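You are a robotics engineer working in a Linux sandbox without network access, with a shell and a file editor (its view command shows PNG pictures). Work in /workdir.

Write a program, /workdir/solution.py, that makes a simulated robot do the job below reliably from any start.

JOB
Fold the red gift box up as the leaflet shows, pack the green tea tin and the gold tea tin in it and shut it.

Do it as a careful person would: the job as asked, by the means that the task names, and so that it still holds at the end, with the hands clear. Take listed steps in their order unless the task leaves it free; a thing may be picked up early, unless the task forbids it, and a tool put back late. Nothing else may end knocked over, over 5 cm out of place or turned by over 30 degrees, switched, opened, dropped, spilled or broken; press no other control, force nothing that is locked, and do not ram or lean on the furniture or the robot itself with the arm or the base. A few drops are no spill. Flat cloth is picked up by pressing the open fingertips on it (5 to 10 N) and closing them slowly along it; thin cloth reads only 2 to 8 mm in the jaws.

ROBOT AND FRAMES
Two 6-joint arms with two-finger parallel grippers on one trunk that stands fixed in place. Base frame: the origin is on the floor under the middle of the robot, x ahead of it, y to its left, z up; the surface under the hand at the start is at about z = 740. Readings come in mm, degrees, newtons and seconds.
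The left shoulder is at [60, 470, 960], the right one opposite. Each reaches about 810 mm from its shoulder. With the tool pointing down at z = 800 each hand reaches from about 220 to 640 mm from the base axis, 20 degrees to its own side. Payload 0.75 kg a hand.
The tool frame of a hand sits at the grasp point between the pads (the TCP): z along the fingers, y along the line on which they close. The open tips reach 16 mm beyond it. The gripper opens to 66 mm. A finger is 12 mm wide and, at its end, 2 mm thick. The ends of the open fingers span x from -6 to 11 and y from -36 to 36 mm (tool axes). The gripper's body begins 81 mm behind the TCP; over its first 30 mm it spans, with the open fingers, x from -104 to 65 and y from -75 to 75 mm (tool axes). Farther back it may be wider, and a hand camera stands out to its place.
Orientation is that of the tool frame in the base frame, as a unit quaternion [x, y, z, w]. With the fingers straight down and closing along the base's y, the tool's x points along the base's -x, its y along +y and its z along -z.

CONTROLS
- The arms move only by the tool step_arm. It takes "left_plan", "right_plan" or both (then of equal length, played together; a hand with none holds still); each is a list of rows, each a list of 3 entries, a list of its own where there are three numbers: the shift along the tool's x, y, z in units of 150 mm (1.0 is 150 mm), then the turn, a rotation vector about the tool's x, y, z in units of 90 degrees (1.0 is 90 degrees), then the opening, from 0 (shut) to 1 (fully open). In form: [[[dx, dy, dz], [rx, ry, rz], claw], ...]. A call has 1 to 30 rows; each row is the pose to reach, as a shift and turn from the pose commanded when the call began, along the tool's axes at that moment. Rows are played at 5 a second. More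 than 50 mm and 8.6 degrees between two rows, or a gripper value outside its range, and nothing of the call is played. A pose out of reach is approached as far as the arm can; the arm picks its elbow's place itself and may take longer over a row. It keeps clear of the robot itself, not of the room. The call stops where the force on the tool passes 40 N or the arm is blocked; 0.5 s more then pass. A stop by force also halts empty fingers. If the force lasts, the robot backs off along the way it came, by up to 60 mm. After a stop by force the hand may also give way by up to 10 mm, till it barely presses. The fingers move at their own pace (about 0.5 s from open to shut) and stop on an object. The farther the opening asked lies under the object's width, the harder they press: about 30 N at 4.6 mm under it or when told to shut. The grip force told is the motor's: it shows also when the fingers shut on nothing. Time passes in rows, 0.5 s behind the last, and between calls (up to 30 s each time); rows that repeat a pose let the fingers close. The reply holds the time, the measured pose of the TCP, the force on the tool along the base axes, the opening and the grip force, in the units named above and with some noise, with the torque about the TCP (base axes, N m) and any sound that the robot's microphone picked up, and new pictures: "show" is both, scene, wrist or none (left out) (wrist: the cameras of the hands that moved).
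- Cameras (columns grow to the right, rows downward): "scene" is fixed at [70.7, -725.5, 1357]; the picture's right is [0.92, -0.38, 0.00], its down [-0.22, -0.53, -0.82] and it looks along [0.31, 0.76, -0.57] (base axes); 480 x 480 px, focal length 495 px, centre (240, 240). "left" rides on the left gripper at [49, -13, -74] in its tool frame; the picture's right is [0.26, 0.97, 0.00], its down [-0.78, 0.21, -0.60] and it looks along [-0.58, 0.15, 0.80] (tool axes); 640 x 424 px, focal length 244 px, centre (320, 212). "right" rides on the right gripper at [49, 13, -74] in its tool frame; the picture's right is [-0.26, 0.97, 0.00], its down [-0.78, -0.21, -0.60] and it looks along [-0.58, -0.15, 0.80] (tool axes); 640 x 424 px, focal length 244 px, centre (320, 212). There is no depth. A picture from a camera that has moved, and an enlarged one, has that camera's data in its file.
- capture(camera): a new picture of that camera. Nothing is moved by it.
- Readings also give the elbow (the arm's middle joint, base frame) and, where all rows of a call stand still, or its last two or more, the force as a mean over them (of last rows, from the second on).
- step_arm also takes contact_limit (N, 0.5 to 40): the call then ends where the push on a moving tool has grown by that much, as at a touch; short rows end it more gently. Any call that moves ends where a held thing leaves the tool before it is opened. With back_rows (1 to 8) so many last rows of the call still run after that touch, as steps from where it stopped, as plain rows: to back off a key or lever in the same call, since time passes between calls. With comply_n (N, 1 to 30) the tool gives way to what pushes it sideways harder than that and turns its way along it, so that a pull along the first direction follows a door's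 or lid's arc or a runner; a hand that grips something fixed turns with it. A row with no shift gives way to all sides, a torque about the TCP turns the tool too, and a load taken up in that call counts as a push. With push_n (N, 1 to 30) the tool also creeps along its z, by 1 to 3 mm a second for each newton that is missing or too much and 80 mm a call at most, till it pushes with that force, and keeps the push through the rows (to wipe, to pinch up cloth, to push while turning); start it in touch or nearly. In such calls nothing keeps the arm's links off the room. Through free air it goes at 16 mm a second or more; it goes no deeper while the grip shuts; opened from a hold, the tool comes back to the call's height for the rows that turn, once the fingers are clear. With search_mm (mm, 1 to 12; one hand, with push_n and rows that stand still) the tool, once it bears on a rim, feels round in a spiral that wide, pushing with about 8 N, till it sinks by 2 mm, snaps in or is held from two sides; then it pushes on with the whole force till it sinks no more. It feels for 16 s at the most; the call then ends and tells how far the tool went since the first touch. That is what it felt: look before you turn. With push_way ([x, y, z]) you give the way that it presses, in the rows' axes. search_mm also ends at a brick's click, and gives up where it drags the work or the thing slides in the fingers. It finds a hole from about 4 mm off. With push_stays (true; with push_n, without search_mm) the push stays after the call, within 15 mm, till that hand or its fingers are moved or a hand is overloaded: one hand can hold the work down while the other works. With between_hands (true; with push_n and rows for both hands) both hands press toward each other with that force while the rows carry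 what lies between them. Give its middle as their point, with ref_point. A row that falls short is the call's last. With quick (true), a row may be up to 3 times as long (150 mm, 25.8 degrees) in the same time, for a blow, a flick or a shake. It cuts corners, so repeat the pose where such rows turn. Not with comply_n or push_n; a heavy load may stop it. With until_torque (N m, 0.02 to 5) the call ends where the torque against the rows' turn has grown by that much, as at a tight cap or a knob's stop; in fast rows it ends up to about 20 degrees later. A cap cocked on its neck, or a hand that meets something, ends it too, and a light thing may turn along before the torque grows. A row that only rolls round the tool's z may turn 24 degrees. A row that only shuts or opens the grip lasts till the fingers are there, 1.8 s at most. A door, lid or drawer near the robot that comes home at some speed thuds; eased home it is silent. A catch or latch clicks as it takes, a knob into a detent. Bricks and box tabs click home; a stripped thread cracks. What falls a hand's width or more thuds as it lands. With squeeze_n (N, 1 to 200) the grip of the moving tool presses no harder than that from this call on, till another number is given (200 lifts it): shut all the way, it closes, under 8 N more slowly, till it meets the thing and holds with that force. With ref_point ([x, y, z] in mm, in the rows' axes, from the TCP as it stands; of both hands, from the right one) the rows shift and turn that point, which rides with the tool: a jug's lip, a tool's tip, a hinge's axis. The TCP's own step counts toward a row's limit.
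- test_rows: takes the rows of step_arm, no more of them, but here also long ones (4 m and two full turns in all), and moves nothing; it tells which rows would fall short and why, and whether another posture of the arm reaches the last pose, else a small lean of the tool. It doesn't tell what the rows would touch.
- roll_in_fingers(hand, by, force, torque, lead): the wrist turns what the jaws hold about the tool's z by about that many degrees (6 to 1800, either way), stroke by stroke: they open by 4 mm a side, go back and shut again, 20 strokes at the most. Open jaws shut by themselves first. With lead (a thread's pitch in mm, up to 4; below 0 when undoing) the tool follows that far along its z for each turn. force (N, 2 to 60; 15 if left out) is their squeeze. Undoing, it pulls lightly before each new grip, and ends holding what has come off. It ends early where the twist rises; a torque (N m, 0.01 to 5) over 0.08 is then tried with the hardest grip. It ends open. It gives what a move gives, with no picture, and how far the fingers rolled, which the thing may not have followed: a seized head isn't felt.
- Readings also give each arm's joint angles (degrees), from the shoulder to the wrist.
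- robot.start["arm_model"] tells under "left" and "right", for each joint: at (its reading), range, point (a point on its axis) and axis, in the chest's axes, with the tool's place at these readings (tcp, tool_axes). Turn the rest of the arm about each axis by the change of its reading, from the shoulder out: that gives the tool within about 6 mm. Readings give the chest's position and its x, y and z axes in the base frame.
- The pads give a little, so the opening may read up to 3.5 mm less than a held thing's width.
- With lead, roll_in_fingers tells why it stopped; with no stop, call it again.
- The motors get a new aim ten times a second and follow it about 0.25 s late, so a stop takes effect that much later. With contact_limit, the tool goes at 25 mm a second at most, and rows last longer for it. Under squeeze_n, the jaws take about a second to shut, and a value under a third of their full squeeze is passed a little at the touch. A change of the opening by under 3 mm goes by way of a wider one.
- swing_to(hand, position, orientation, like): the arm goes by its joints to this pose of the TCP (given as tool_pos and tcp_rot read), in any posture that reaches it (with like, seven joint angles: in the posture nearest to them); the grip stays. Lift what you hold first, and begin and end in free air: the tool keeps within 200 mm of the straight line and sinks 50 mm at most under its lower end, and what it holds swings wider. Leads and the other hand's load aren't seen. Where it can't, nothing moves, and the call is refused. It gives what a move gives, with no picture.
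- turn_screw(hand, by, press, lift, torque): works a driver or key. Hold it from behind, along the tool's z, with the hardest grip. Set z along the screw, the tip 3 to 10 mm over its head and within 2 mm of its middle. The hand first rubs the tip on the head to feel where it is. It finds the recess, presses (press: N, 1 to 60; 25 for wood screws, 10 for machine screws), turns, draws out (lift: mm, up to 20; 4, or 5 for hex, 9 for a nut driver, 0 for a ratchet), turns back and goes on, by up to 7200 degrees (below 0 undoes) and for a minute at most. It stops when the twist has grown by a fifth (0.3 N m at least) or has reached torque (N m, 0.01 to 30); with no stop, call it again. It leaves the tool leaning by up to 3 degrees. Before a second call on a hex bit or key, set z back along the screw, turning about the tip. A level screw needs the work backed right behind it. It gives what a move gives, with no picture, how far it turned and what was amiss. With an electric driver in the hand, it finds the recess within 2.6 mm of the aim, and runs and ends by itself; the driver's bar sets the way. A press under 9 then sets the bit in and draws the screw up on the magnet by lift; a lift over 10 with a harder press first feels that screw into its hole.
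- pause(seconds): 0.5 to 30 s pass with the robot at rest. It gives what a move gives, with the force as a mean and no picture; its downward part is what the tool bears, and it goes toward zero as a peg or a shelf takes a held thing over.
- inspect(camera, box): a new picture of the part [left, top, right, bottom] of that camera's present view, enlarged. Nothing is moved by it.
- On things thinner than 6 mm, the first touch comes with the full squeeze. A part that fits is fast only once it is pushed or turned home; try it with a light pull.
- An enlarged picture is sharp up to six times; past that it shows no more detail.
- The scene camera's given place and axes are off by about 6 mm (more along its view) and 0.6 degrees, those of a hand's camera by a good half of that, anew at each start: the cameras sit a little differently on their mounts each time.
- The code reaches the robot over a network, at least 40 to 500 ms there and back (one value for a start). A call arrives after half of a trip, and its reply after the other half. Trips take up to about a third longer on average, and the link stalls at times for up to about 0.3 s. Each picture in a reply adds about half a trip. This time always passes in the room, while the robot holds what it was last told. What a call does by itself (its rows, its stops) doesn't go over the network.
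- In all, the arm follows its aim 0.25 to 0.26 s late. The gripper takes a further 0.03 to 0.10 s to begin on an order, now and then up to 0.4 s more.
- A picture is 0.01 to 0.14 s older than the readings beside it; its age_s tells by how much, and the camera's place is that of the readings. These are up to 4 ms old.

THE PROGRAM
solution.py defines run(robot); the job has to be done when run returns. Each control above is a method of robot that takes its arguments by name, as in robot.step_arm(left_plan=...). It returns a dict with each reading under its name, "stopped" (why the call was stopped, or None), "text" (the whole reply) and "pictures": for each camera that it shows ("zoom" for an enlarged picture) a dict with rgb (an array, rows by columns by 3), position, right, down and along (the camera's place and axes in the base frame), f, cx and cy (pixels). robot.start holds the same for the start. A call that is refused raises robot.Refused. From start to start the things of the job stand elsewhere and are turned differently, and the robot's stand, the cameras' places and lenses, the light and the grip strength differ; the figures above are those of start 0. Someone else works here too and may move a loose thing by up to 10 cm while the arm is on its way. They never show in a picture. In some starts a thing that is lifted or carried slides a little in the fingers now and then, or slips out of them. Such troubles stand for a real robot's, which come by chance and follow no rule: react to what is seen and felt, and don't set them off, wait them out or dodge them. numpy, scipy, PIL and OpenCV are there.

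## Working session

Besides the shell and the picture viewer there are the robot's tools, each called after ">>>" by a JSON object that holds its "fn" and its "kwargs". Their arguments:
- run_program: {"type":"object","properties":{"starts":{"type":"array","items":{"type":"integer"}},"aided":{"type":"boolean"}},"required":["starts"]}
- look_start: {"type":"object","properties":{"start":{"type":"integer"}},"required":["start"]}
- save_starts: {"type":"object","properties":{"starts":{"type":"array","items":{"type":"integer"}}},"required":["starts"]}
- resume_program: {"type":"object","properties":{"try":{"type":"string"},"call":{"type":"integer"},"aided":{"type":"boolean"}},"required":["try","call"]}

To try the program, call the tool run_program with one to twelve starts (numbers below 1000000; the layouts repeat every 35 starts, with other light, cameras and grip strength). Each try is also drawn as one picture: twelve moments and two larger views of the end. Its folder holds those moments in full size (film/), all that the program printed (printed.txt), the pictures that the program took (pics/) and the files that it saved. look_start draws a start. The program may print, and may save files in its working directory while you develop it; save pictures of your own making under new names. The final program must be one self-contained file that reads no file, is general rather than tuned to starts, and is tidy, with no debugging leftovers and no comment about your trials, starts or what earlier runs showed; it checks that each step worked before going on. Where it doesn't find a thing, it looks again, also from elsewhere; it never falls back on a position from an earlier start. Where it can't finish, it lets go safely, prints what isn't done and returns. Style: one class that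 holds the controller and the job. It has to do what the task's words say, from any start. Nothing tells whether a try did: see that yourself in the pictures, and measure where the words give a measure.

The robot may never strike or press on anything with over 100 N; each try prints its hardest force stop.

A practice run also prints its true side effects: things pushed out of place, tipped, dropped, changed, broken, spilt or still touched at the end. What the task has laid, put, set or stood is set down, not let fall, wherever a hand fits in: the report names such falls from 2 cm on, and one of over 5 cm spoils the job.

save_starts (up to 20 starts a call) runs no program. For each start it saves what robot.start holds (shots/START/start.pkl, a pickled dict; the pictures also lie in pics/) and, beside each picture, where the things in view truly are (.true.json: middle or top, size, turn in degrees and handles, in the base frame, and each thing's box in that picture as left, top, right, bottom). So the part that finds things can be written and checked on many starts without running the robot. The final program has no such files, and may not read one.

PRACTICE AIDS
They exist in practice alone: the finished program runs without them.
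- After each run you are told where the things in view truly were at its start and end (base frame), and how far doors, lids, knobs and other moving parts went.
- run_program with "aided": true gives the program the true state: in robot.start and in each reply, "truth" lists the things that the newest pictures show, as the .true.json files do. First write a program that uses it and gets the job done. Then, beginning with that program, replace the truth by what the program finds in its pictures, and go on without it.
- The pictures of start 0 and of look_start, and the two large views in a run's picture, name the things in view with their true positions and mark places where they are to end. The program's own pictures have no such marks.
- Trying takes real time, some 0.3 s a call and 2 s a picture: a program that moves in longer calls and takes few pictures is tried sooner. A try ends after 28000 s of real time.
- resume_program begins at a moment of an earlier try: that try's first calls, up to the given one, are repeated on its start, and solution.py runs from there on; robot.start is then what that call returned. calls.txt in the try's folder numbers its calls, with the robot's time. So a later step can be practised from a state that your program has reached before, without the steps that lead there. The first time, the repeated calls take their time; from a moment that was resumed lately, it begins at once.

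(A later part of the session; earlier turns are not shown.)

View /workdir/runs/055_start4/film.png

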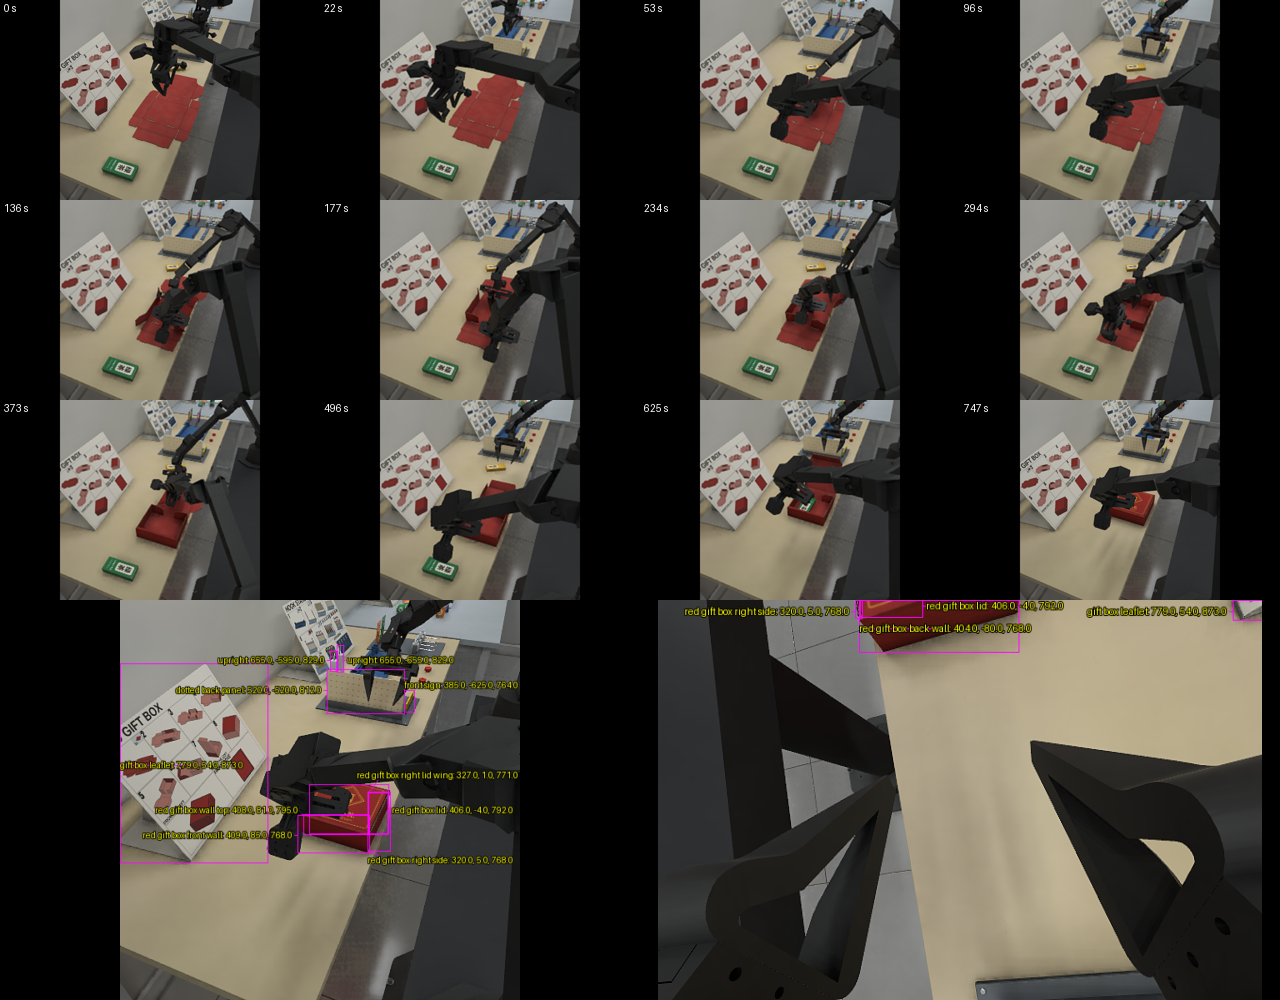

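```bash
cd /workdir && wc -l src/*.py && cat src/a_head.py
```

```text
  176 src/a_head.py
  173 src/b_arm.py
  335 src/c_see.py
  343 src/d_fold.py
  114 src/e_pack.py
  151 src/f_job.py
    4 src/z_tail.py
 1296 total
"""Folds a die-cut gift box, packs two tea tins in it and shuts it.

Lengths are in mm, angles in degrees, forces in N. The box frame has its origin on the table
under the middle of the box's floor, x toward a side wall and y toward the lid.
"""
from functools import partial
from types import SimpleNamespace

import cv2
import numpy as np
from scipy.spatial.transform import Rotation

HANDS = ("left", "right")
SIDE_OF = {"left": 1, "right": -1}
TABLE = 740.0
UP = np.array([0.0, 0.0, 1.0])

# The hand, in tool axes; the right one is the mirror image of the left one.
OPENING = 66.0
TIP = np.array([3.6, 0.0, 16.0])
CAMERA_AT = np.array([48.6, -13.0, -73.8])
CAMERA_AXES = np.array([[0.2562, -0.7758, -0.5766], [0.9666, 0.2054, 0.1530], [-0.0003, -0.5965, 0.8026]])
FINGER_EDGES = [((9.5, 8.0, 7.5), (8.4, 0.4, 15.6)), ((8.4, 0.0, 16.0), (-1.2, 0.0, 16.0)),
                ((-1.2, 0.0, 16.0), (-4.2, 0.0, -4.0))]
JOINT_STIFFNESS = np.array([2.5, 5.0, 5.5, 0.8, 1.5, 0.5])  # N m per degree


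def mirror_x(outline):
    return [(-x, y) for x, y in outline[::-1]]


def mirror_y(outline):
    return [(x, -y) for x, y in outline[::-1]]


def both_halves(outline):
    return outline + mirror_x(outline)


# The flat blank. Each panel: its parent, a point on its crease, the crease's axis, its outline.
CARD = 2.8
SIDE = [(86.5, -78.2), (139.7, -78.2), (139.7, 78.2), (86.5, 78.2)]
EAR = [(89.5, 78.2), (138.1, 78.2), (138.1, 119.3), (127, 138), (89.5, 138)]
WING = [(82.2, 140), (96, 146), (111.3, 163), (126.6, 190), (126.6, 265), (82.2, 281)]
PANELS = {
    "floor": (None, None, None, both_halves([(86.5, -81.6), (86.5, 81.6)])),
    "side+": ("floor", (86.5, 0), (0, -1), SIDE),
    "side-": ("floor", (-86.5, 0), (0, 1), mirror_x(SIDE)),
    "front ear+": ("side+", (0, -78.2), (-1, 0), mirror_y(EAR)),
    "front ear-": ("side-", (0, -78.2), (-1, 0), mirror_x(mirror_y(EAR))),
    "back ear+": ("side+", (0, 78.2), (1, 0), EAR),
    "back ear-": ("side-", (0, 78.2), (1, 0), mirror_x(EAR)),
    "front": ("floor", (0, -81.6), (-1, 0), both_halves([(87, -134.7), (87, -81.6)])),
    "top": ("front", (0, -134.7), (-1, 0), both_halves([(84, -141.4), (84, -134.7)])),
    "inner": ("top", (0, -141.4), (-1, 0), both_halves(
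        [(31, -193.3), (33, -196.3), (63, -196.3), (65, -193.3), (82.8, -193.3), (82.8, -141.4)])),
    "back": ("floor", (0, 81.6), (1, 0), both_halves([(86.5, 81.6), (86.5, 134.7)])),
    "lid": ("back", (0, 134.7), (1, 0), both_halves([(82.2, 134.7), (82.2, 287.7)])),
    "wing+": ("lid", (82.2, 0), (0, -1), WING),
    "wing-": ("lid", (-82.2, 0), (0, 1), mirror_x(WING)),
    "flap": ("lid", (0, 287.7), (1, 0), both_halves([(76.7, 287.7), (65.7, 332.7)])),
}
NAMES = list(PANELS)
CREASES = NAMES[1:]
WORKING_ROOM = both_halves([(60, -240), (165, -200), (165, 270), (80, 342)])
TIN_OUTLINE = [(28, -60), (28, 60), (-28, 60), (-28, -60)]
TIN_HEIGHT = 20.0
GRASP_HEIGHT = 7.0
SLOT_X = 33.0

# Poses in which the hands are calibrated: x, y to the hand's own side, z, and the attitude's angles.
SURVEY = [(350, 170, 940, -45, 10, 0), (400, 150, 860, -65, 35, -60), (400, 140, 860, -30, 30, 70)]

# The roll of the front wall. Each key: the angles of front wall, top and inner wall, the fingertip's distance
# from the inner wall's crease, the hand's lean, its opening, and its push toward the lid and upward.
ROLL = np.array([(0, 3, 4, 44, 36, 0, 0, 0), (6, 9, 14, 44, 36, 0, 1, 1), (25, 12, 14, 39, 42, 0, 1, 1),
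                 (45, 12, 12, 37, 45, 54, 1, 1), (60, 12, 10, 37, 45, 54, 1, 1), (75, 12, 10, 37, 45, 54, 1, 1),
                 (90, 14, 10, 37, 45, 54, 1, 0), (90, 33, 22, 38, 45, 57, 1, -2), (90, 60, 30, 36, 36, 56, 1, -3),
                 (90, 75, 45, 35, 20, 43, 1, -3), (90, 80, 68, 34, 0, 31, 1, -2)], float)

# Places in the estimated state: per arm six joint offsets and its camera's shift and turn,
# the scene camera's shift and turn, the box's x, y and yaw, and the angles of the creases.
SLOT = {"left": slice(0, 12), "right": slice(12, 24), "scene": slice(24, 30), "box": slice(30, 33)}
SLOT.update({name: 33 + k for k, name in enumerate(CREASES)})
STATE_SIZE = 33 + len(CREASES)


class Failure(Exception):
    """A step of the job could not be done."""


def vec(*values):
    return np.array(values, float)


def norm(v):
    return float(np.linalg.norm(v))


def unit(v):
    return np.asarray(v, float) / norm(v)


def turn(degrees):
    """Rotation matrix of a rotation vector in degrees."""
    return Rotation.from_rotvec(np.radians(degrees)).as_matrix()


def turn_of(matrix):
    return np.degrees(Rotation.from_matrix(matrix).as_rotvec())


def wrap(degrees):
    return (degrees + 180) % 360 - 180


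def heading(v):
    return float(np.degrees(np.arctan2(v[1], v[0])))


def attitude(azimuth, tilt=0.0, roll=0.0):
    """Tool axes with the fingers leaning by tilt toward azimuth; at roll 0 the camera is underneath."""
    return turn(azimuth * UP) @ turn([0, -tilt, 0]) @ np.diag([-1.0, 1, -1]) @ turn(-roll * UP)


def project(camera, points):
    """Pixels and depths of points."""
    local = (points - camera.at) @ camera.axes
    return camera.centre + camera.f * local[..., :2] / np.maximum(local[..., 2:], 1), local[..., 2]


def sample(image, pixels):
    pixels = np.clip(np.atleast_3d(pixels.T).T, -9, 9000).astype(np.float32)
    return cv2.remap(image, pixels[..., 0], pixels[..., 1], cv2.INTER_LINEAR,
                     borderMode=cv2.BORDER_CONSTANT, borderValue=np.nan)


def enclosed(row_sums, pixels):
    """The sum of an image within the hull of some pixels, from its running sums along the rows."""
    hull = cv2.convexHull(np.clip(pixels, -2000, 3000).astype(np.float32))[:, 0]
    sides = np.roll(hull, -1, 0) - hull
    spots = hull[:, None] + sides[:, None] * np.linspace(0.005, 0.995, 100)[:, None] - [0.5, 0]
    return float(sample(row_sums, np.clip(spots, 0, np.array(row_sums.shape[::-1]) - 1.1)).mean(1) @ sides[:, 1])


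def climb(score, values, steps, scales):
    """Seeks the best score by changing one value at a time, in ever smaller steps."""
    best = score(values)
    for scale in scales:
        for _ in range(8):
            before = best
            for step in np.vstack([np.diag(steps), -np.diag(steps)]) * scale:
                better = score(values + step)
                if better > best:
                    best, values = better, values + step
            if best == before:
                break
    return values


class GiftBoxJob:
    """The controller of both arms, the estimate of the scene, and the steps of the job."""

    def __init__(self, robot):
        self.robot = robot
        self.arms = {hand: self.make_arm(hand, robot.start) for hand in HANDS}
        self.state = np.zeros(STATE_SIZE)
        per_arm = [1.2, 1, 1, 4, 1.5, 3, 4, 4, 4, 0.4, 0.4, 0.4]
        self.covariance = np.diag(np.square(per_arm * 2 + [6, 6, 6, 0.5, 0.5, 0.5] + [50, 50, 10] + [0.2] * 14))
        self.heard, self.table_hue, self.tins = "", {}, {}
        self.note(robot.start)
        for arm in self.arms.values():
            arm.commanded = arm.read_pose
            arm.q = arm.read_q.copy()
        self.outline = self.outline_samples()
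        self.scene = self.make_view("scene", robot.start["pictures"]["scene"])
```

```bash
cd /workdir && cat src/b_arm.py
```

```text
    # ------------------------------------------------------------------ arms

    @staticmethod
    def make_arm(hand, start):
        model, moving = start["arm_model"][hand], [0, 1, 3, 4, 5, 6]
        chest, axes = np.array(start["chest position"]), np.array(start["chest axes"], float).T
        joint_axes = np.array(model["axis"])[moving] @ axes.T
        return SimpleNamespace(
            hand=hand, moving=moving, at=np.array(model["at"])[moving], range=np.array(model["range"])[moving],
            points=np.array(model["point"])[moving] @ axes.T + chest,
            axes=joint_axes / np.linalg.norm(joint_axes, axis=1)[:, None],
            tcp=axes @ model["tcp"] + chest,
            tool=Rotation.from_matrix(axes @ np.array(model["tool_axes"]).T).as_matrix(),
            sense=np.zeros(6), grip=1.0, push=np.zeros(3), in_step=True)

    @staticmethod
    def forward(arm, q):
        """The tool's position and axes, the Jacobian (per radian) and a point on each joint."""
        turns = turn(arm.axes * (q - arm.at)[:, None])
        axes, shift, lines, points = np.eye(3), np.zeros(3), np.zeros((6, 3)), np.zeros((6, 3))
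        for j in range(6):
            lines[j], points[j] = axes @ arm.axes[j], axes @ arm.points[j] + shift
            axes = axes @ turns[j]
            shift = points[j] - axes @ arm.points[j]
        at = axes @ arm.tcp + shift
        return at, axes @ arm.tool, np.vstack([np.cross(lines, at - points).T, lines.T]), points

    def inverse(self, arm, at, axes, q):
        """Joint angles near q for a pose, and by how much they miss it."""
        q = np.array(q, float)
        for _ in range(25):
            got, got_axes, jacobian, _ = self.forward(arm, q)
            miss = np.r_[at - got, 200 * np.radians(turn_of(axes @ got_axes.T))]
            if norm(miss) < 0.05:
                break
            jacobian[3:] *= 200
            step = np.degrees(np.linalg.solve(jacobian.T @ jacobian + 9 * np.eye(6), jacobian.T @ miss))
            q += step * min(1, 20 / (np.abs(step).max() + 1e-9))
        return q, norm(miss)

    def note(self, reply):
        self.heard += reply.get("heard") or ""
        for hand, arm in self.arms.items():
            if hand + "_tool_pos" in reply:
                arm.read_pose = (vec(*reply[hand + "_tool_pos"]),
                                 Rotation.from_quat(reply[hand + "_tcp_rot"]).as_matrix())
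                angles = np.array(reply[hand + "_joint angles"])[arm.moving]
                arm.read_q = np.clip(self.inverse(arm, *arm.read_pose, angles)[0], angles - 0.15, angles + 0.15)
                arm.width = reply[hand + "_grip_width"]

    def offsets(self, hand):
        return self.state[SLOT[hand]][:6]

    def pose(self, hand):
        """Where the tool truly is."""
        return self.forward(self.arms[hand], self.arms[hand].read_q + self.offsets(hand))[:2]

    def aim(self, hand):
        """Where the tool was last meant to be."""
        return self.forward(self.arms[hand], self.arms[hand].q + self.offsets(hand))[:2]

    def point(self, hand, ref=TIP):
        at, axes = self.pose(hand)
        return at + axes @ ref

    def lead(self, arm, q, sense, push):
        """How far the command must lead the joints to overcome their friction and to push."""
        _, _, jacobian, points = self.forward(arm, q)
        rising = vec(0.14, 0.7, 0.4, 0, 0.05, 0)
        falling = vec(-0.14, -0.1 - 0.0032 * norm((points[4] - points[1])[:2]), -0.2, 0, -0.2, 0)
        return (rising + falling + (rising - falling) * sense) / 2 + jacobian[:3].T @ push / 1000 / JOINT_STIFFNESS

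    def line(self, hand, to=None, axes=None, ref=TIP, grip=None, push=None, speed=30.0, start=None, rows=1):
        """Rows that take the tool's point ref straight to a place while the tool turns to axes."""
        arm = self.arms[hand]
        at0, axes0, grip0, push0 = start or (*self.aim(hand), arm.grip, arm.push)
        begin = at0 + axes0 @ ref
        way = np.zeros(3) if to is None else to - begin
        spin = np.zeros(3) if axes is None else turn_of(axes0.T @ axes)
        more = np.zeros(3) if push is None else push - push0
        count = max(rows, int(np.ceil(max(norm(way) / speed, norm(spin) / min(7.0, 0.7 * speed)))))
        path = []
        for part in np.arange(1, count + 1) / count:
            now = axes0 @ turn(spin * part)
            path.append((begin + way * part - now @ ref, now, grip0 if grip is None else grip, push0 + more * part))
        return path

    def route(self, hand, *legs):
        """Rows through several legs, each given as the arguments of line."""
        path = []
        for leg in legs:
            path += self.line(hand, start=path[-1] if path else None, **leg)
        return path

    def go(self, hand, to=None, axes=None, free=False, **leg):
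        return self.play({hand: self.line(hand, to, axes, **leg)}, free)

    def joint_path(self, hand, path, q=None):
        """Joint readings along a path of true poses, or None where the arm cannot follow it."""
        arm, offsets, joints = self.arms[hand], self.offsets(hand), []
        q = arm.q if q is None else q
        for at, axes, *_ in path:
            q, miss = self.inverse(arm, at, axes, q + offsets)
            q -= offsets
            if miss > 1 or q[2] < 27 or np.any(q < arm.range[:, 0] + 2) or np.any(q > arm.range[:, 1] - 2):
                return None
            joints.append(q)
        return joints

    def room(self, hand, axes, spots):
        """How many degrees the joints keep from their limits and the wrist from its straight pose."""
        joints = self.joint_path(hand, [(spot - axes @ TIP, axes) for spot in spots])
        return min(min(70 - q[1], (q[2] - 27) / 2, abs(q[4]) - 8) for q in joints) if joints else -99

    def easiest(self, hand, stances, *spots):
        """The first of several tool axes that leaves the joints enough room, or else the one that leaves most."""
        return max(stances, key=lambda axes: min(self.room(hand, axes, spots), 7))

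    def play(self, paths, free=False):
        """Plays paths of true poses. After a free one, the readings correct the tracked command."""
        count, commands = max(len(path) for path in paths.values()), {}
        plans = {hand: self.joint_path(hand, path) for hand, path in paths.items()}
        for hand, joints in plans.items():
            if joints is None:
                raise Failure(f"the {hand} arm does not reach")
        for hand, path in paths.items():
            arm, commands[hand] = self.arms[hand], []
            for q, (_, _, grip, push) in zip(plans[hand], path):
                arm.sense = np.clip(arm.sense + (q - arm.q) / 0.12, -1, 1)
                arm.q, arm.grip, arm.push = q, grip, push
                commands[hand].append((*self.forward(arm, q + self.lead(arm, q, arm.sense, push))[:2], grip))
            commands[hand] += commands[hand][-1:] * (count - len(path))
        done = self.send(commands)
        for hand in paths:
            arm = self.arms[hand]
            if not done:
                arm.q, arm.push, arm.commanded, arm.in_step = arm.read_q.copy(), np.zeros(3), arm.read_pose, False
            elif free:
                at, axes = self.forward(arm, arm.read_q + self.lead(arm, arm.read_q, arm.sense, arm.push))[:2]
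                gain, (old_at, old_axes) = 0.3 if arm.in_step else 1.0, arm.commanded
                arm.commanded = (old_at + gain * (at - old_at), old_axes @ turn(gain * turn_of(old_axes.T @ axes)))
                arm.in_step = True
        if not done:
            raise Failure("a move was stopped")

    def send(self, commands):
        """Cuts commanded poses into rows and calls; tells whether all were played."""
        rows, last = {hand: [] for hand in commands}, {hand: self.arms[hand].commanded for hand in commands}
        for poses in zip(*commands.values()):
            steps = [(pose[0] - last[hand][0], turn_of(last[hand][1].T @ pose[1])) for hand, pose in zip(rows, poses)]
            parts = int(max(max(norm(shift) / 48, norm(spin) / 8.4) for shift, spin in steps)) + 1
            for hand, pose, (shift, spin) in zip(rows, poses, steps):
                at, axes = last[hand]
                rows[hand] += [(at + shift * k / parts, axes @ turn(spin * k / parts), pose[2])
                               for k in range(1, parts + 1)]
                last[hand] = pose[:2]
        while any(rows.values()):
            count, plans = 30, {}
            for hand, left_over in rows.items():
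                axes = self.arms[hand].commanded[1]
                turned = [norm(turn_of(axes.T @ row[1])) > 160 for row in left_over]
                count = min(count, turned.index(True) if any(turned) else len(turned))
            for hand in rows:
                (at, axes), batch, rows[hand] = self.arms[hand].commanded, rows[hand][:count], rows[hand][count:]
                plans[hand + "_plan"] = [[(axes.T @ (to - at) / 150).tolist(), (turn_of(axes.T @ now) / 90).tolist(),
                                          float(grip)] for to, now, grip in batch]
                self.arms[hand].commanded = batch[-1][:2]
            reply = self.robot.step_arm(**plans)
            self.note(reply)
            if reply["stopped"] or "out of reach" in reply["text"]:
                return False
        return True
```

```bash
cd /workdir && cat src/d_fold.py
```

```text
    # ------------------------------------------------------------------ hands at the box

    def on_panel(self, name, x, y, z=-CARD / 2, **angles):
        """A point of a panel, given on the flat blank, with that panel's crease or others at some angles."""
        state = self.state.copy()
        for key, angle in angles.items():
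            state[SLOT[name if key == "angle" else key]] = angle
        axes, at = self.box_frames(state)[name]
        return at + axes @ vec(x, y, z)

    def stance(self, camera_side, lean_x=0.0, lean_y=0.0):
        """Tool axes with the fingers leaning toward the box's x and y, and the camera to a side."""
        fingers = unit(self.along_box(np.tan(np.radians(lean_x)), np.tan(np.radians(lean_y)), -1))
        closing = unit(np.cross(fingers, self.along_box(*camera_side)))
        return np.c_[np.cross(closing, fingers), closing, fingers]

    def inward(self, hand):
        return 1 if hand == self.front_hand else -1

    def leaning(self, hand, lean, lean_x=0.0):
        """Closing across the box, coming in from the hand's own end, with the camera on top."""
        return self.stance((0, self.inward(hand)), lean_x, self.inward(hand) * lean)

    def across(self, lean):
        """Closing along the box, leaning toward the lid, with the camera toward the robot."""
        return self.stance((-self.far, 0), 0, lean)

    def behind(self, hand, lean):
        """Closing across the box, coming in from the hand's own end, with the camera underneath."""
        return self.stance((0, -self.inward(hand)), 0, self.inward(hand) * lean)

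    @staticmethod
    def fingertip(axes, toward=None, width=OPENING):
        """The lowest point of the tip of the finger that lies toward a direction, or of the shut fingers."""
        y = 0 if toward is None else np.sign(axes[:, 1] @ toward) * width / 2
        return TIP + vec(-4.9 * np.clip(axes[2, 0] * 10, -1, 1), y, 1)

    def rise(self, hand, height):
        """Legs that take off the push and lift the fingers to a height over the table."""
        at, axes = self.aim(hand)
        tip = at + axes @ TIP
        return [dict(push=0 * UP, rows=1 + bool(self.arms[hand].push.any())),
                dict(to=vec(*tip[:2], max(tip[2], TABLE + height)), speed=16)]

    def over(self, hand, to, axes, ref=TIP, grip=None, height=85.0):
        """Rows that rise, cross over at a height while the tool turns, and come down to a place."""
        above = vec(*to[:2], max(to[2], TABLE + height))
        for roll in (0, 90, -90):
            path = self.route(hand, *self.rise(hand, height), dict(axes=self.aim(hand)[1] @ turn(roll * UP)),
                              dict(to=above, axes=axes, ref=ref, grip=grip, rows=3), dict(to=to, ref=ref, speed=15))
            if self.joint_path(hand, path):
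                break
        return path

    def move_over(self, hand, to, axes, ref=TIP, grip=None, height=85.0):
        self.play({hand: self.over(hand, to, axes, ref, grip, height)}, True)

    def stand_back(self, height=85.0):
        """Takes both hands to where they see the box from its two ends."""
        x, y, _ = self.state[SLOT["box"]]
        self.play({hand: self.over(hand, vec(np.clip(x, 360, 410), y + SIDE_OF[hand] * away, TABLE + 170),
                                   attitude(-90 * SIDE_OF[hand], 40, 180), grip=1, height=height)
                   for hand, away in ((self.front_hand, 150), (self.lid_hand, 290))}, True)

    def press(self, hand, spot, force):
        """Rows that set the shut fingers down on a spot and push."""
        return self.route(hand, dict(to=spot, ref=self.fingertip(self.aim(hand)[1]), speed=4),
                          dict(push=-force * UP, rows=3))

    def hold(self, hand, y, axes, force=18.0):
        """Pins the card to the table on the box's middle line."""
        self.move_over(hand, self.on_box(0, y, 10), axes, self.fingertip(axes), 0)
        self.play({hand: self.press(hand, self.on_box(0, y, CARD), force)})

    def work(self, hand, path):
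        """Plays rows of one hand; the other hand, which holds the card down, takes up their push."""
        other = HANDS[1 - HANDS.index(hand)]
        pose, arm = self.aim(other), self.arms[other]
        self.play({hand: path, other: [(*pose, arm.grip, vec(*-push[:2], arm.push[2])) for *_, push in path]})

    def trace(self, hand, tip, legs):
        return self.route(hand, *[{"ref": tip, **leg} for leg in legs])

    # ------------------------------------------------------------------ folding

    def pry(self, hand, edge, hinge, axes, to, force=9.0):
        """Raises a flat panel by the friction of a finger that presses on its edge."""
        out = self.along_box(*unit(np.subtract(edge, hinge)))
        tip = self.fingertip(axes, out)
        self.move_over(hand, self.on_box(*edge, 25) + 6 * out, axes, tip, 1)
        self.look(hand, shift=1.5)
        edge, hinge = self.on_box(*edge), self.on_box(*hinge)
        radius = norm(edge - hinge)
        legs = [dict(to=edge + 4 * out + 8 * UP, speed=12), dict(to=edge + 4 * out, speed=4, push=-3 * UP),
                dict(to=edge, push=-force * out - 3 * UP, rows=5)]
        for angle in np.radians(np.linspace(4, to, 8)):
            radial = out * np.cos(angle) + UP * np.sin(angle)
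            legs.append(dict(to=hinge + radius * radial, speed=4, push=UP - force * radial))
        legs.append(dict(to=edge + 9 * out + radius * np.sin(angle) * UP, speed=10, push=0 * UP))
        self.work(hand, self.trace(hand, tip, legs))

    def swing(self, hand, edge, hinge, axes, start, to, wait):
        """Folds a raised panel far over with the inner face of a finger, so that it stands when let go."""
        edge, hinge = self.on_box(*edge), self.on_box(*hinge)
        out, radius, legs = unit(edge - hinge), norm(edge - hinge), []
        tip = self.fingertip(axes, out, OPENING / 2)
        for angle in np.linspace(start, to, int((to - start) / 12) + 2):
            radial = out * np.cos(np.radians(angle)) + UP * np.sin(np.radians(angle))
            outside = np.cross(radial, np.cross(out, UP))
            spot = hinge + CARD / 2 * (UP + outside) + radius * radial - 9 * (UP if angle < 90 else radial)
            spot[2] = max(spot[2], TABLE + 1.5)
            legs.append(dict(to=spot, speed=7, rows=1 if legs else 2,
                             push=-5 * radial * np.clip((85 - angle) / 25, 0, 1) - outside * np.clip(angle / 35, 1, 6)))
        self.move_over(hand, legs[0]["to"] + 8 * out + 15 * UP, axes, tip, 0.5, 35 + 0.6 * start)
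        legs.insert(0, dict(to=legs[0]["to"] + 7 * out, speed=10))
        self.work(hand, self.trace(hand, tip, legs + [dict(push=-4 * out - 10 * UP, rows=3)] * bool(wait)))
        if wait:
            self.robot.pause(seconds=wait)
        way_out = ((-0.54, 0.68), (-0.24, 0.87), (0.18, 0.98), (0.22, 1.6)) if wait else ((1, 0.75), (1, 1.7))
        self.work(hand, self.trace(hand, tip, [dict(to=hinge + radius * (x * out + z * UP), push=0 * UP, speed=10)
                                               for x, z in way_out]))

    def fold_up(self, hand, name, y, to, wait):
        """Folds a side wall or a wing of the lid; the finger works on it at y."""
        hinge, edge = PANELS[name][1][0], max((x for x, _ in PANELS[name][3]), key=abs)
        side = np.sign(edge)
        axes = self.easiest(hand, [self.leaning(hand, lean, -4 * side) for lean in (36, 32, 28, 39, 42)],
                            self.on_box(edge - 25 * side, y), self.on_box(35 * side, y, 20))
        if self.angle(name) < 8:
            self.pry(hand, (edge, y), (hinge, y), axes, 2000 / abs(edge - hinge))
            self.expect(name, 10, 5)
        y += 10 * np.sign(y)
        self.swing(hand, (edge, y), (hinge, y), axes, self.angle(name), to, wait)

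    def fold_side(self, side, attempt):
        self.hold(self.lid_hand, -36, self.leaning(self.lid_hand, 40))
        self.fold_up(self.front_hand, "side" + side, -40, 158 + 3 * attempt, 12)
        for name, angle in (("side", 91), ("front ear", -28), ("back ear", -30)):
            self.expect(name + side, angle, 8)

    def fold_ear(self, hand, name, to):
        """Swings an ear in with low pushes, which leave the side standing: first one finger, then the other."""
        side, end = np.sign(PANELS[name][3][0])
        out, start = self.along_box(side, 0), self.angle(name)

        def spot(angle, radius=46, height=10):
            return self.on_panel(name, side * (86.5 + height), end * (78.2 + radius), angle=angle)

        axes = self.easiest(hand, [self.leaning(hand, lean) for lean in (32, 28, 36, 40, 44, 25)],
                            self.on_box(112 * side, 35 * end, 10), self.on_box(15 * side, 70 * end, 10))
        outer, inner = self.fingertip(axes, out, 50), self.fingertip(axes, -out)
        self.move_over(hand, spot(start - 10), axes, outer, 50 / OPENING)
        legs = [dict(to=spot(angle), speed=7) for angle in np.linspace(start, 112, 9)]
        legs += [dict(to=spot(angle, radius), speed=10) for angle, radius in ((85, 46), (55, 50), (32, 58))]
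        legs += [dict(to=spot(40, 58), ref=inner, grip=1, speed=10, rows=4)]
        legs += [dict(to=spot(angle, 42), ref=inner, speed=7) for angle in np.linspace(60, to, 9)] + [dict(rows=10)]
        legs += [dict(to=spot(angle, 42), ref=inner, speed=10) for angle in np.linspace(to, 65, 6)[1:]]
        self.play({hand: self.trace(hand, outer, legs)})
        self.expect(name, 90, 8)

    def fold_ears(self, end, attempt):
        hand, other = (self.front_hand, self.lid_hand)[::1 if end == "front" else -1]
        self.hold(other, 20 if end == "front" else 10, self.leaning(other, 30 if end == "front" else 22))
        for side in self.sides:
            if self.angle(f"{end} ear{side}") < 80:
                self.fold_ear(hand, f"{end} ear{side}", 168 + 3 * attempt)
            self.expect("side" + side, self.angle("side" + side) - 3, 5)

    def right_sides(self, attempt):
        """Presses the sides upright again, which the work on the ears leaves leaning out."""
        hand, axes = self.front_hand, self.leaning(self.front_hand, 30)
        self.hold(self.lid_hand, 34, self.leaning(self.lid_hand, 22), 20)
        for side in self.sides:
            sign = int(side + "1")
            tip = self.fingertip(axes, self.along_box(sign, 0))
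            self.move_over(hand, self.on_box(112 * sign, -45, 40), axes, tip, 1)
            self.work(hand, self.trace(hand, tip, [
                dict(to=self.on_box((86 - 3 * attempt) * sign, -45, 40), speed=6, push=self.along_box(-3 * sign, 0)),
                dict(rows=10), dict(to=self.on_box(104 * sign, -45, 40), speed=8, push=0 * UP)]))
            self.expect("side" + side, 91, 4)

    def roll_rows(self, keys):
        """Rows that lead the inner wall with a fingertip through keys like those of ROLL."""
        def spot(key):
            place = self.on_panel("inner", 0, -141.4 - key[3], front=key[0], top=key[1], inner=key[2])
            return np.maximum(place, [-np.inf, -np.inf, TABLE + 3])

        path, width = [], self.arms[self.front_hand].grip * OPENING
        for a, b in zip(keys, keys[1:]):
            count = int(max(norm(spot(a) - spot(b)) / 5, abs(a[4] - b[4]) / 4, abs(a[5] - b[5]) / 10)) + 1
            for key in np.linspace(a, b, count + 1)[1:]:
                axes, width = self.across(key[4]), key[5] if abs(key[5] - width) > 3.1 else width
                path.append((spot(key) - axes @ self.fingertip(axes, self.along_box(0, 1), width), axes,
                             width / OPENING, self.along_box(0, *key[6:])))
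        return path

    def roll_front(self, attempt):
        """Raises the front wall and rolls its top and the inner wall over the ears."""
        hand = self.front_hand
        self.hold(self.lid_hand, 44, self.leaning(self.lid_hand, 30), 22)
        self.pry(hand, (0, -193.3), (0, -138), self.across(6), 55, 8 + attempt)
        axes = self.across(36)
        tip = self.fingertip(axes)
        self.move_over(hand, self.on_box(0, -204, 10), axes, tip, 0, 50)
        self.play({hand: self.trace(hand, tip, [dict(to=self.on_box(0, -201, 3), speed=4),
                                                dict(to=self.on_box(0, -186, 3), speed=5)])})
        self.work(hand, self.roll_rows(ROLL))
        self.play({hand: self.route(hand, dict(to=self.on_box(0, -72, 24), axes=self.across(-5), rows=2, push=-2 * UP),
                                    dict(grip=0, rows=5))})
        for _ in range(3):
            self.play({hand: self.route(hand, dict(to=self.on_box(0, -76, 24), axes=self.across(12), rows=5),
                                        dict(axes=self.across(-5), rows=5))})
            if self.arms[hand].width < 10.5:
                break
        self.go(hand, grip=0.5, push=0 * UP, rows=3)
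        for name, angle in (("front", 90), ("top", 78), ("inner", 101)):
            self.expect(name, angle, 3)
        for side in self.sides:
            self.expect("front ear" + side, 90, 0.5)

    def seat_front(self, attempt):
        """Presses on the rolled wall till its tabs click into the floor."""
        hand, x = self.front_hand, (0, 45, -45)[attempt]
        self.move_over(hand, self.on_box(x, -77.5, 68), self.across(0), grip=0)
        self.play({hand: self.press(hand, self.on_box(x, -77.5, 56), 14 + 4 * attempt)})
        self.robot.pause(seconds=0.5)
        for name, angle in (("front", 89.5), ("top", 83), ("inner", 96.3)):
            self.expect(name, angle, 0.7)

    def carry_tray(self, place):
        """Slides the tray over the table by its front wall."""
        hand = self.front_hand
        self.move_over(hand, self.on_box(0, -78, 29), self.across(0), grip=0.5)
        self.go(hand, grip=0, rows=5)
        if not 5 < self.arms[hand].width < 12:
            raise Failure("the front wall is not in the fingers")
        ahead = self.point(self.lid_hand) + [0, place[1] - self.state[SLOT["box"]][1], 0]
        self.state[SLOT["box"]] = place
        self.play({hand: self.line(hand, self.on_box(0, -78, 30), self.across(0), speed=15),
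                   self.lid_hand: self.line(self.lid_hand, ahead, speed=20)})
        self.go(hand, grip=0.5, rows=4)

    def fold_wing(self, side, attempt):
        self.hold(self.front_hand, 220, self.across(33))
        self.fold_up(self.lid_hand, "wing" + side, 230, 170, 2 + 6 * attempt)
        self.expect("wing" + side, 99, 8)

    def fold_flap(self, attempt):
        """Folds the flap so far only that it will later spring against the inner wall and keep the lid shut."""
        self.hold(self.front_hand, 190, self.across(22))
        if self.angle("flap") < 8:
            self.pry(self.lid_hand, (0, 332.7), (0, 287.7), self.across(-12), 45)
            self.expect("flap", 10, 5)
        self.swing(self.lid_hand, (0, 332.7), (0, 287.7), self.across(-35), self.angle("flap"), 118 + 5 * attempt, 0)
        self.expect("flap", 60, 8)

    def lift_lid(self, to=55):
        """Takes the lid by its flap and creases it, so that it stays clear of the table."""
        hand, flap = self.lid_hand, self.angle("flap")

        def grip_at(lid, bend=0.0, along=22):
            return dict(to=self.on_panel("flap", 0, 287.7 + along, 0, lid=lid, flap=flap + bend),
                        axes=self.across(lid + flap + bend - 90), speed=12)

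        self.move_over(hand, grip_at(0, along=70)["to"], grip_at(0)["axes"], grip=0.45)
        self.play({hand: self.route(hand, grip_at(0), dict(grip=0, rows=4),
                                    *[grip_at(part * to, -15 * part) for part in np.linspace(0.1, 1, 10)],
                                    dict(rows=10), *[grip_at(to - back) for back in (10, 20, 30)])})
        self.play({hand: self.route(hand, dict(grip=0.6, rows=4), grip_at(to - 30, along=80))})
        self.expect("lid", 20, 6)

    def on_lid(self, back, total, along, gap=0.0):
        """A point over the lid's outer face, with the back wall and the lid at angles to the table."""
        return self.on_panel("lid", 0, 134.7 + along, -CARD / 2 - gap, back=back, lid=total - back)

    def raise_back(self, attempt):
        """Wedges a finger under the lid and raises the back wall by a push next to the crease between them."""
        hand, tip = self.lid_hand, TIP + [-4.9, 0, 1]
        self.hold(self.front_hand, -5, self.leaning(self.front_hand, 15), 22)
        if self.angle("back") + self.angle("lid") < 15:
            self.lift_lid()
            self.look(hand, shift=1.5, scan=["lid"])
            if self.angle("back") + self.angle("lid") < 12:
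                raise Failure("the lid is still flat")
        self.move_over(hand, self.on_box(0, 335, 60), self.behind(hand, 46), tip, 0, 140)
        legs = [dict(to=self.on_box(0, 300, 24), speed=12)]
        legs += [dict(to=self.on_lid(0, total, np.interp(total, [20, 72], [132, 105])), speed=8 + total / 12,
                      axes=self.behind(hand, min(52, 44 + total / 5))) for total in np.linspace(10, 72, 10)]
        legs += [dict(to=self.on_lid(0, 78, 40), speed=10)]
        legs += [dict(to=self.on_lid(back, max(78, back + 30), 40), speed=5,
                      push=2 * self.along_box(0, -np.sin(np.radians(back)), np.cos(np.radians(back))))
                 for back in range(0, 85, 6)]
        self.work(hand, self.trace(hand, tip, legs))
        self.robot.pause(seconds=8)
        self.work(hand, self.trace(hand, tip, [
            dict(to=self.on_lid(35, 62, 40), speed=8, push=0 * UP, axes=self.behind(hand, 68)),
            dict(to=self.on_box(0, 230, 75))]))
        self.expect("back", 42, 8)
        self.expect("lid", 24, 8)

    def shut_lid(self, attempt):
        """Swings the lid over the tray, tucks the flap in behind the front wall and presses the lid home."""
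        front, rear, tip = self.front_hand, self.lid_hand, TIP + [0, 0, 1]
        back, lid = self.angle("back"), self.angle("lid")

        def push_lid(back, total, along=45):
            lean = np.interp(total, [90, 160], [68, 42])
            return dict(to=self.on_lid(back, total, along, abs(4.9 * np.sin(np.radians(total + lean)))), speed=5,
                        axes=self.behind(rear, lean), push=self.along_box(0, -2))

        def push_flap(total, flap, force=0.0, gap=0.0):
            return dict(to=self.on_panel("flap", 0, 307.7, -CARD / 2 - 1 - gap, back=90, lid=total - 90, flap=flap),
                        speed=12 if gap else 4, push=self.along_box(0, force))

        self.move_over(front, self.on_box(0, -100, 40), self.leaning(front, 40), grip=1)
        self.go(front, self.on_box(0, -83, 40), ref=TIP + [4.9, 0, 1], speed=4)
        self.move_over(rear, self.on_box(0, 270, 90), self.behind(rear, 68), tip, 0, 140)
        self.go(rear, self.on_lid(back, back + lid, 45, 15), ref=tip, free=True)
        self.work(rear, self.trace(rear, tip, [push_lid(angle, angle + 28) for angle in np.linspace(back, 90, 5)]
                                   + [push_lid(90, total, 55) for total in (128, 138, 148)]))
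        self.play({front: self.route(front, dict(to=self.on_box(0, -115, 45), push=0 * UP, speed=12),
                                     dict(to=self.on_box(0, -125, 125), axes=self.across(50), grip=0))}, True)
        self.expect("back", 90, 1)
        self.expect("lid", 60, 4)
        self.look(front, shift=2)
        total, flap = 90 + self.angle("lid"), self.angle("flap")
        if total < 140:
            raise Failure("the lid has not come down")
        self.play({front: self.trace(front, tip, [push_flap(total, flap, gap=12), push_flap(total, flap + 2),
                                                  push_flap(total + 3, flap + 10)])})
        self.play({rear: self.route(rear, dict(to=self.point(rear) + self.along_box(0, 15, 12), push=0 * UP, speed=10),
                                    dict(to=self.on_box(0, 102, 75), speed=15), dict(to=self.on_box(0, 98, 40), speed=15),
                                    dict(to=self.on_box(0, 84, 44), ref=TIP + [-4.9, 0, 1], speed=4))})
        self.play({front: self.trace(front, tip, [
            push_flap(total + 3, 85, 2), push_flap(156, 100, 3), push_flap(160, 106, 3), push_flap(169, 105, 3),
            dict(to=self.on_box(0, -92, 68), push=0 * UP, speed=6), dict(to=self.on_box(0, -92, 110)),
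            dict(to=self.on_box(0, -45, 110)), dict(to=self.on_box(0, -48, 57), speed=5), dict(push=-3 * UP, rows=3)])})
        self.robot.pause(seconds=10)
        self.play({front: self.route(front, *self.rise(front, 100)),
                   rear: self.route(rear, dict(rows=8), dict(to=self.on_box(0, 110, 50), speed=5))})
        for name, angle in (("back", 88), ("lid", 92), ("flap", 88)):
            self.expect(name, angle, 4)
```

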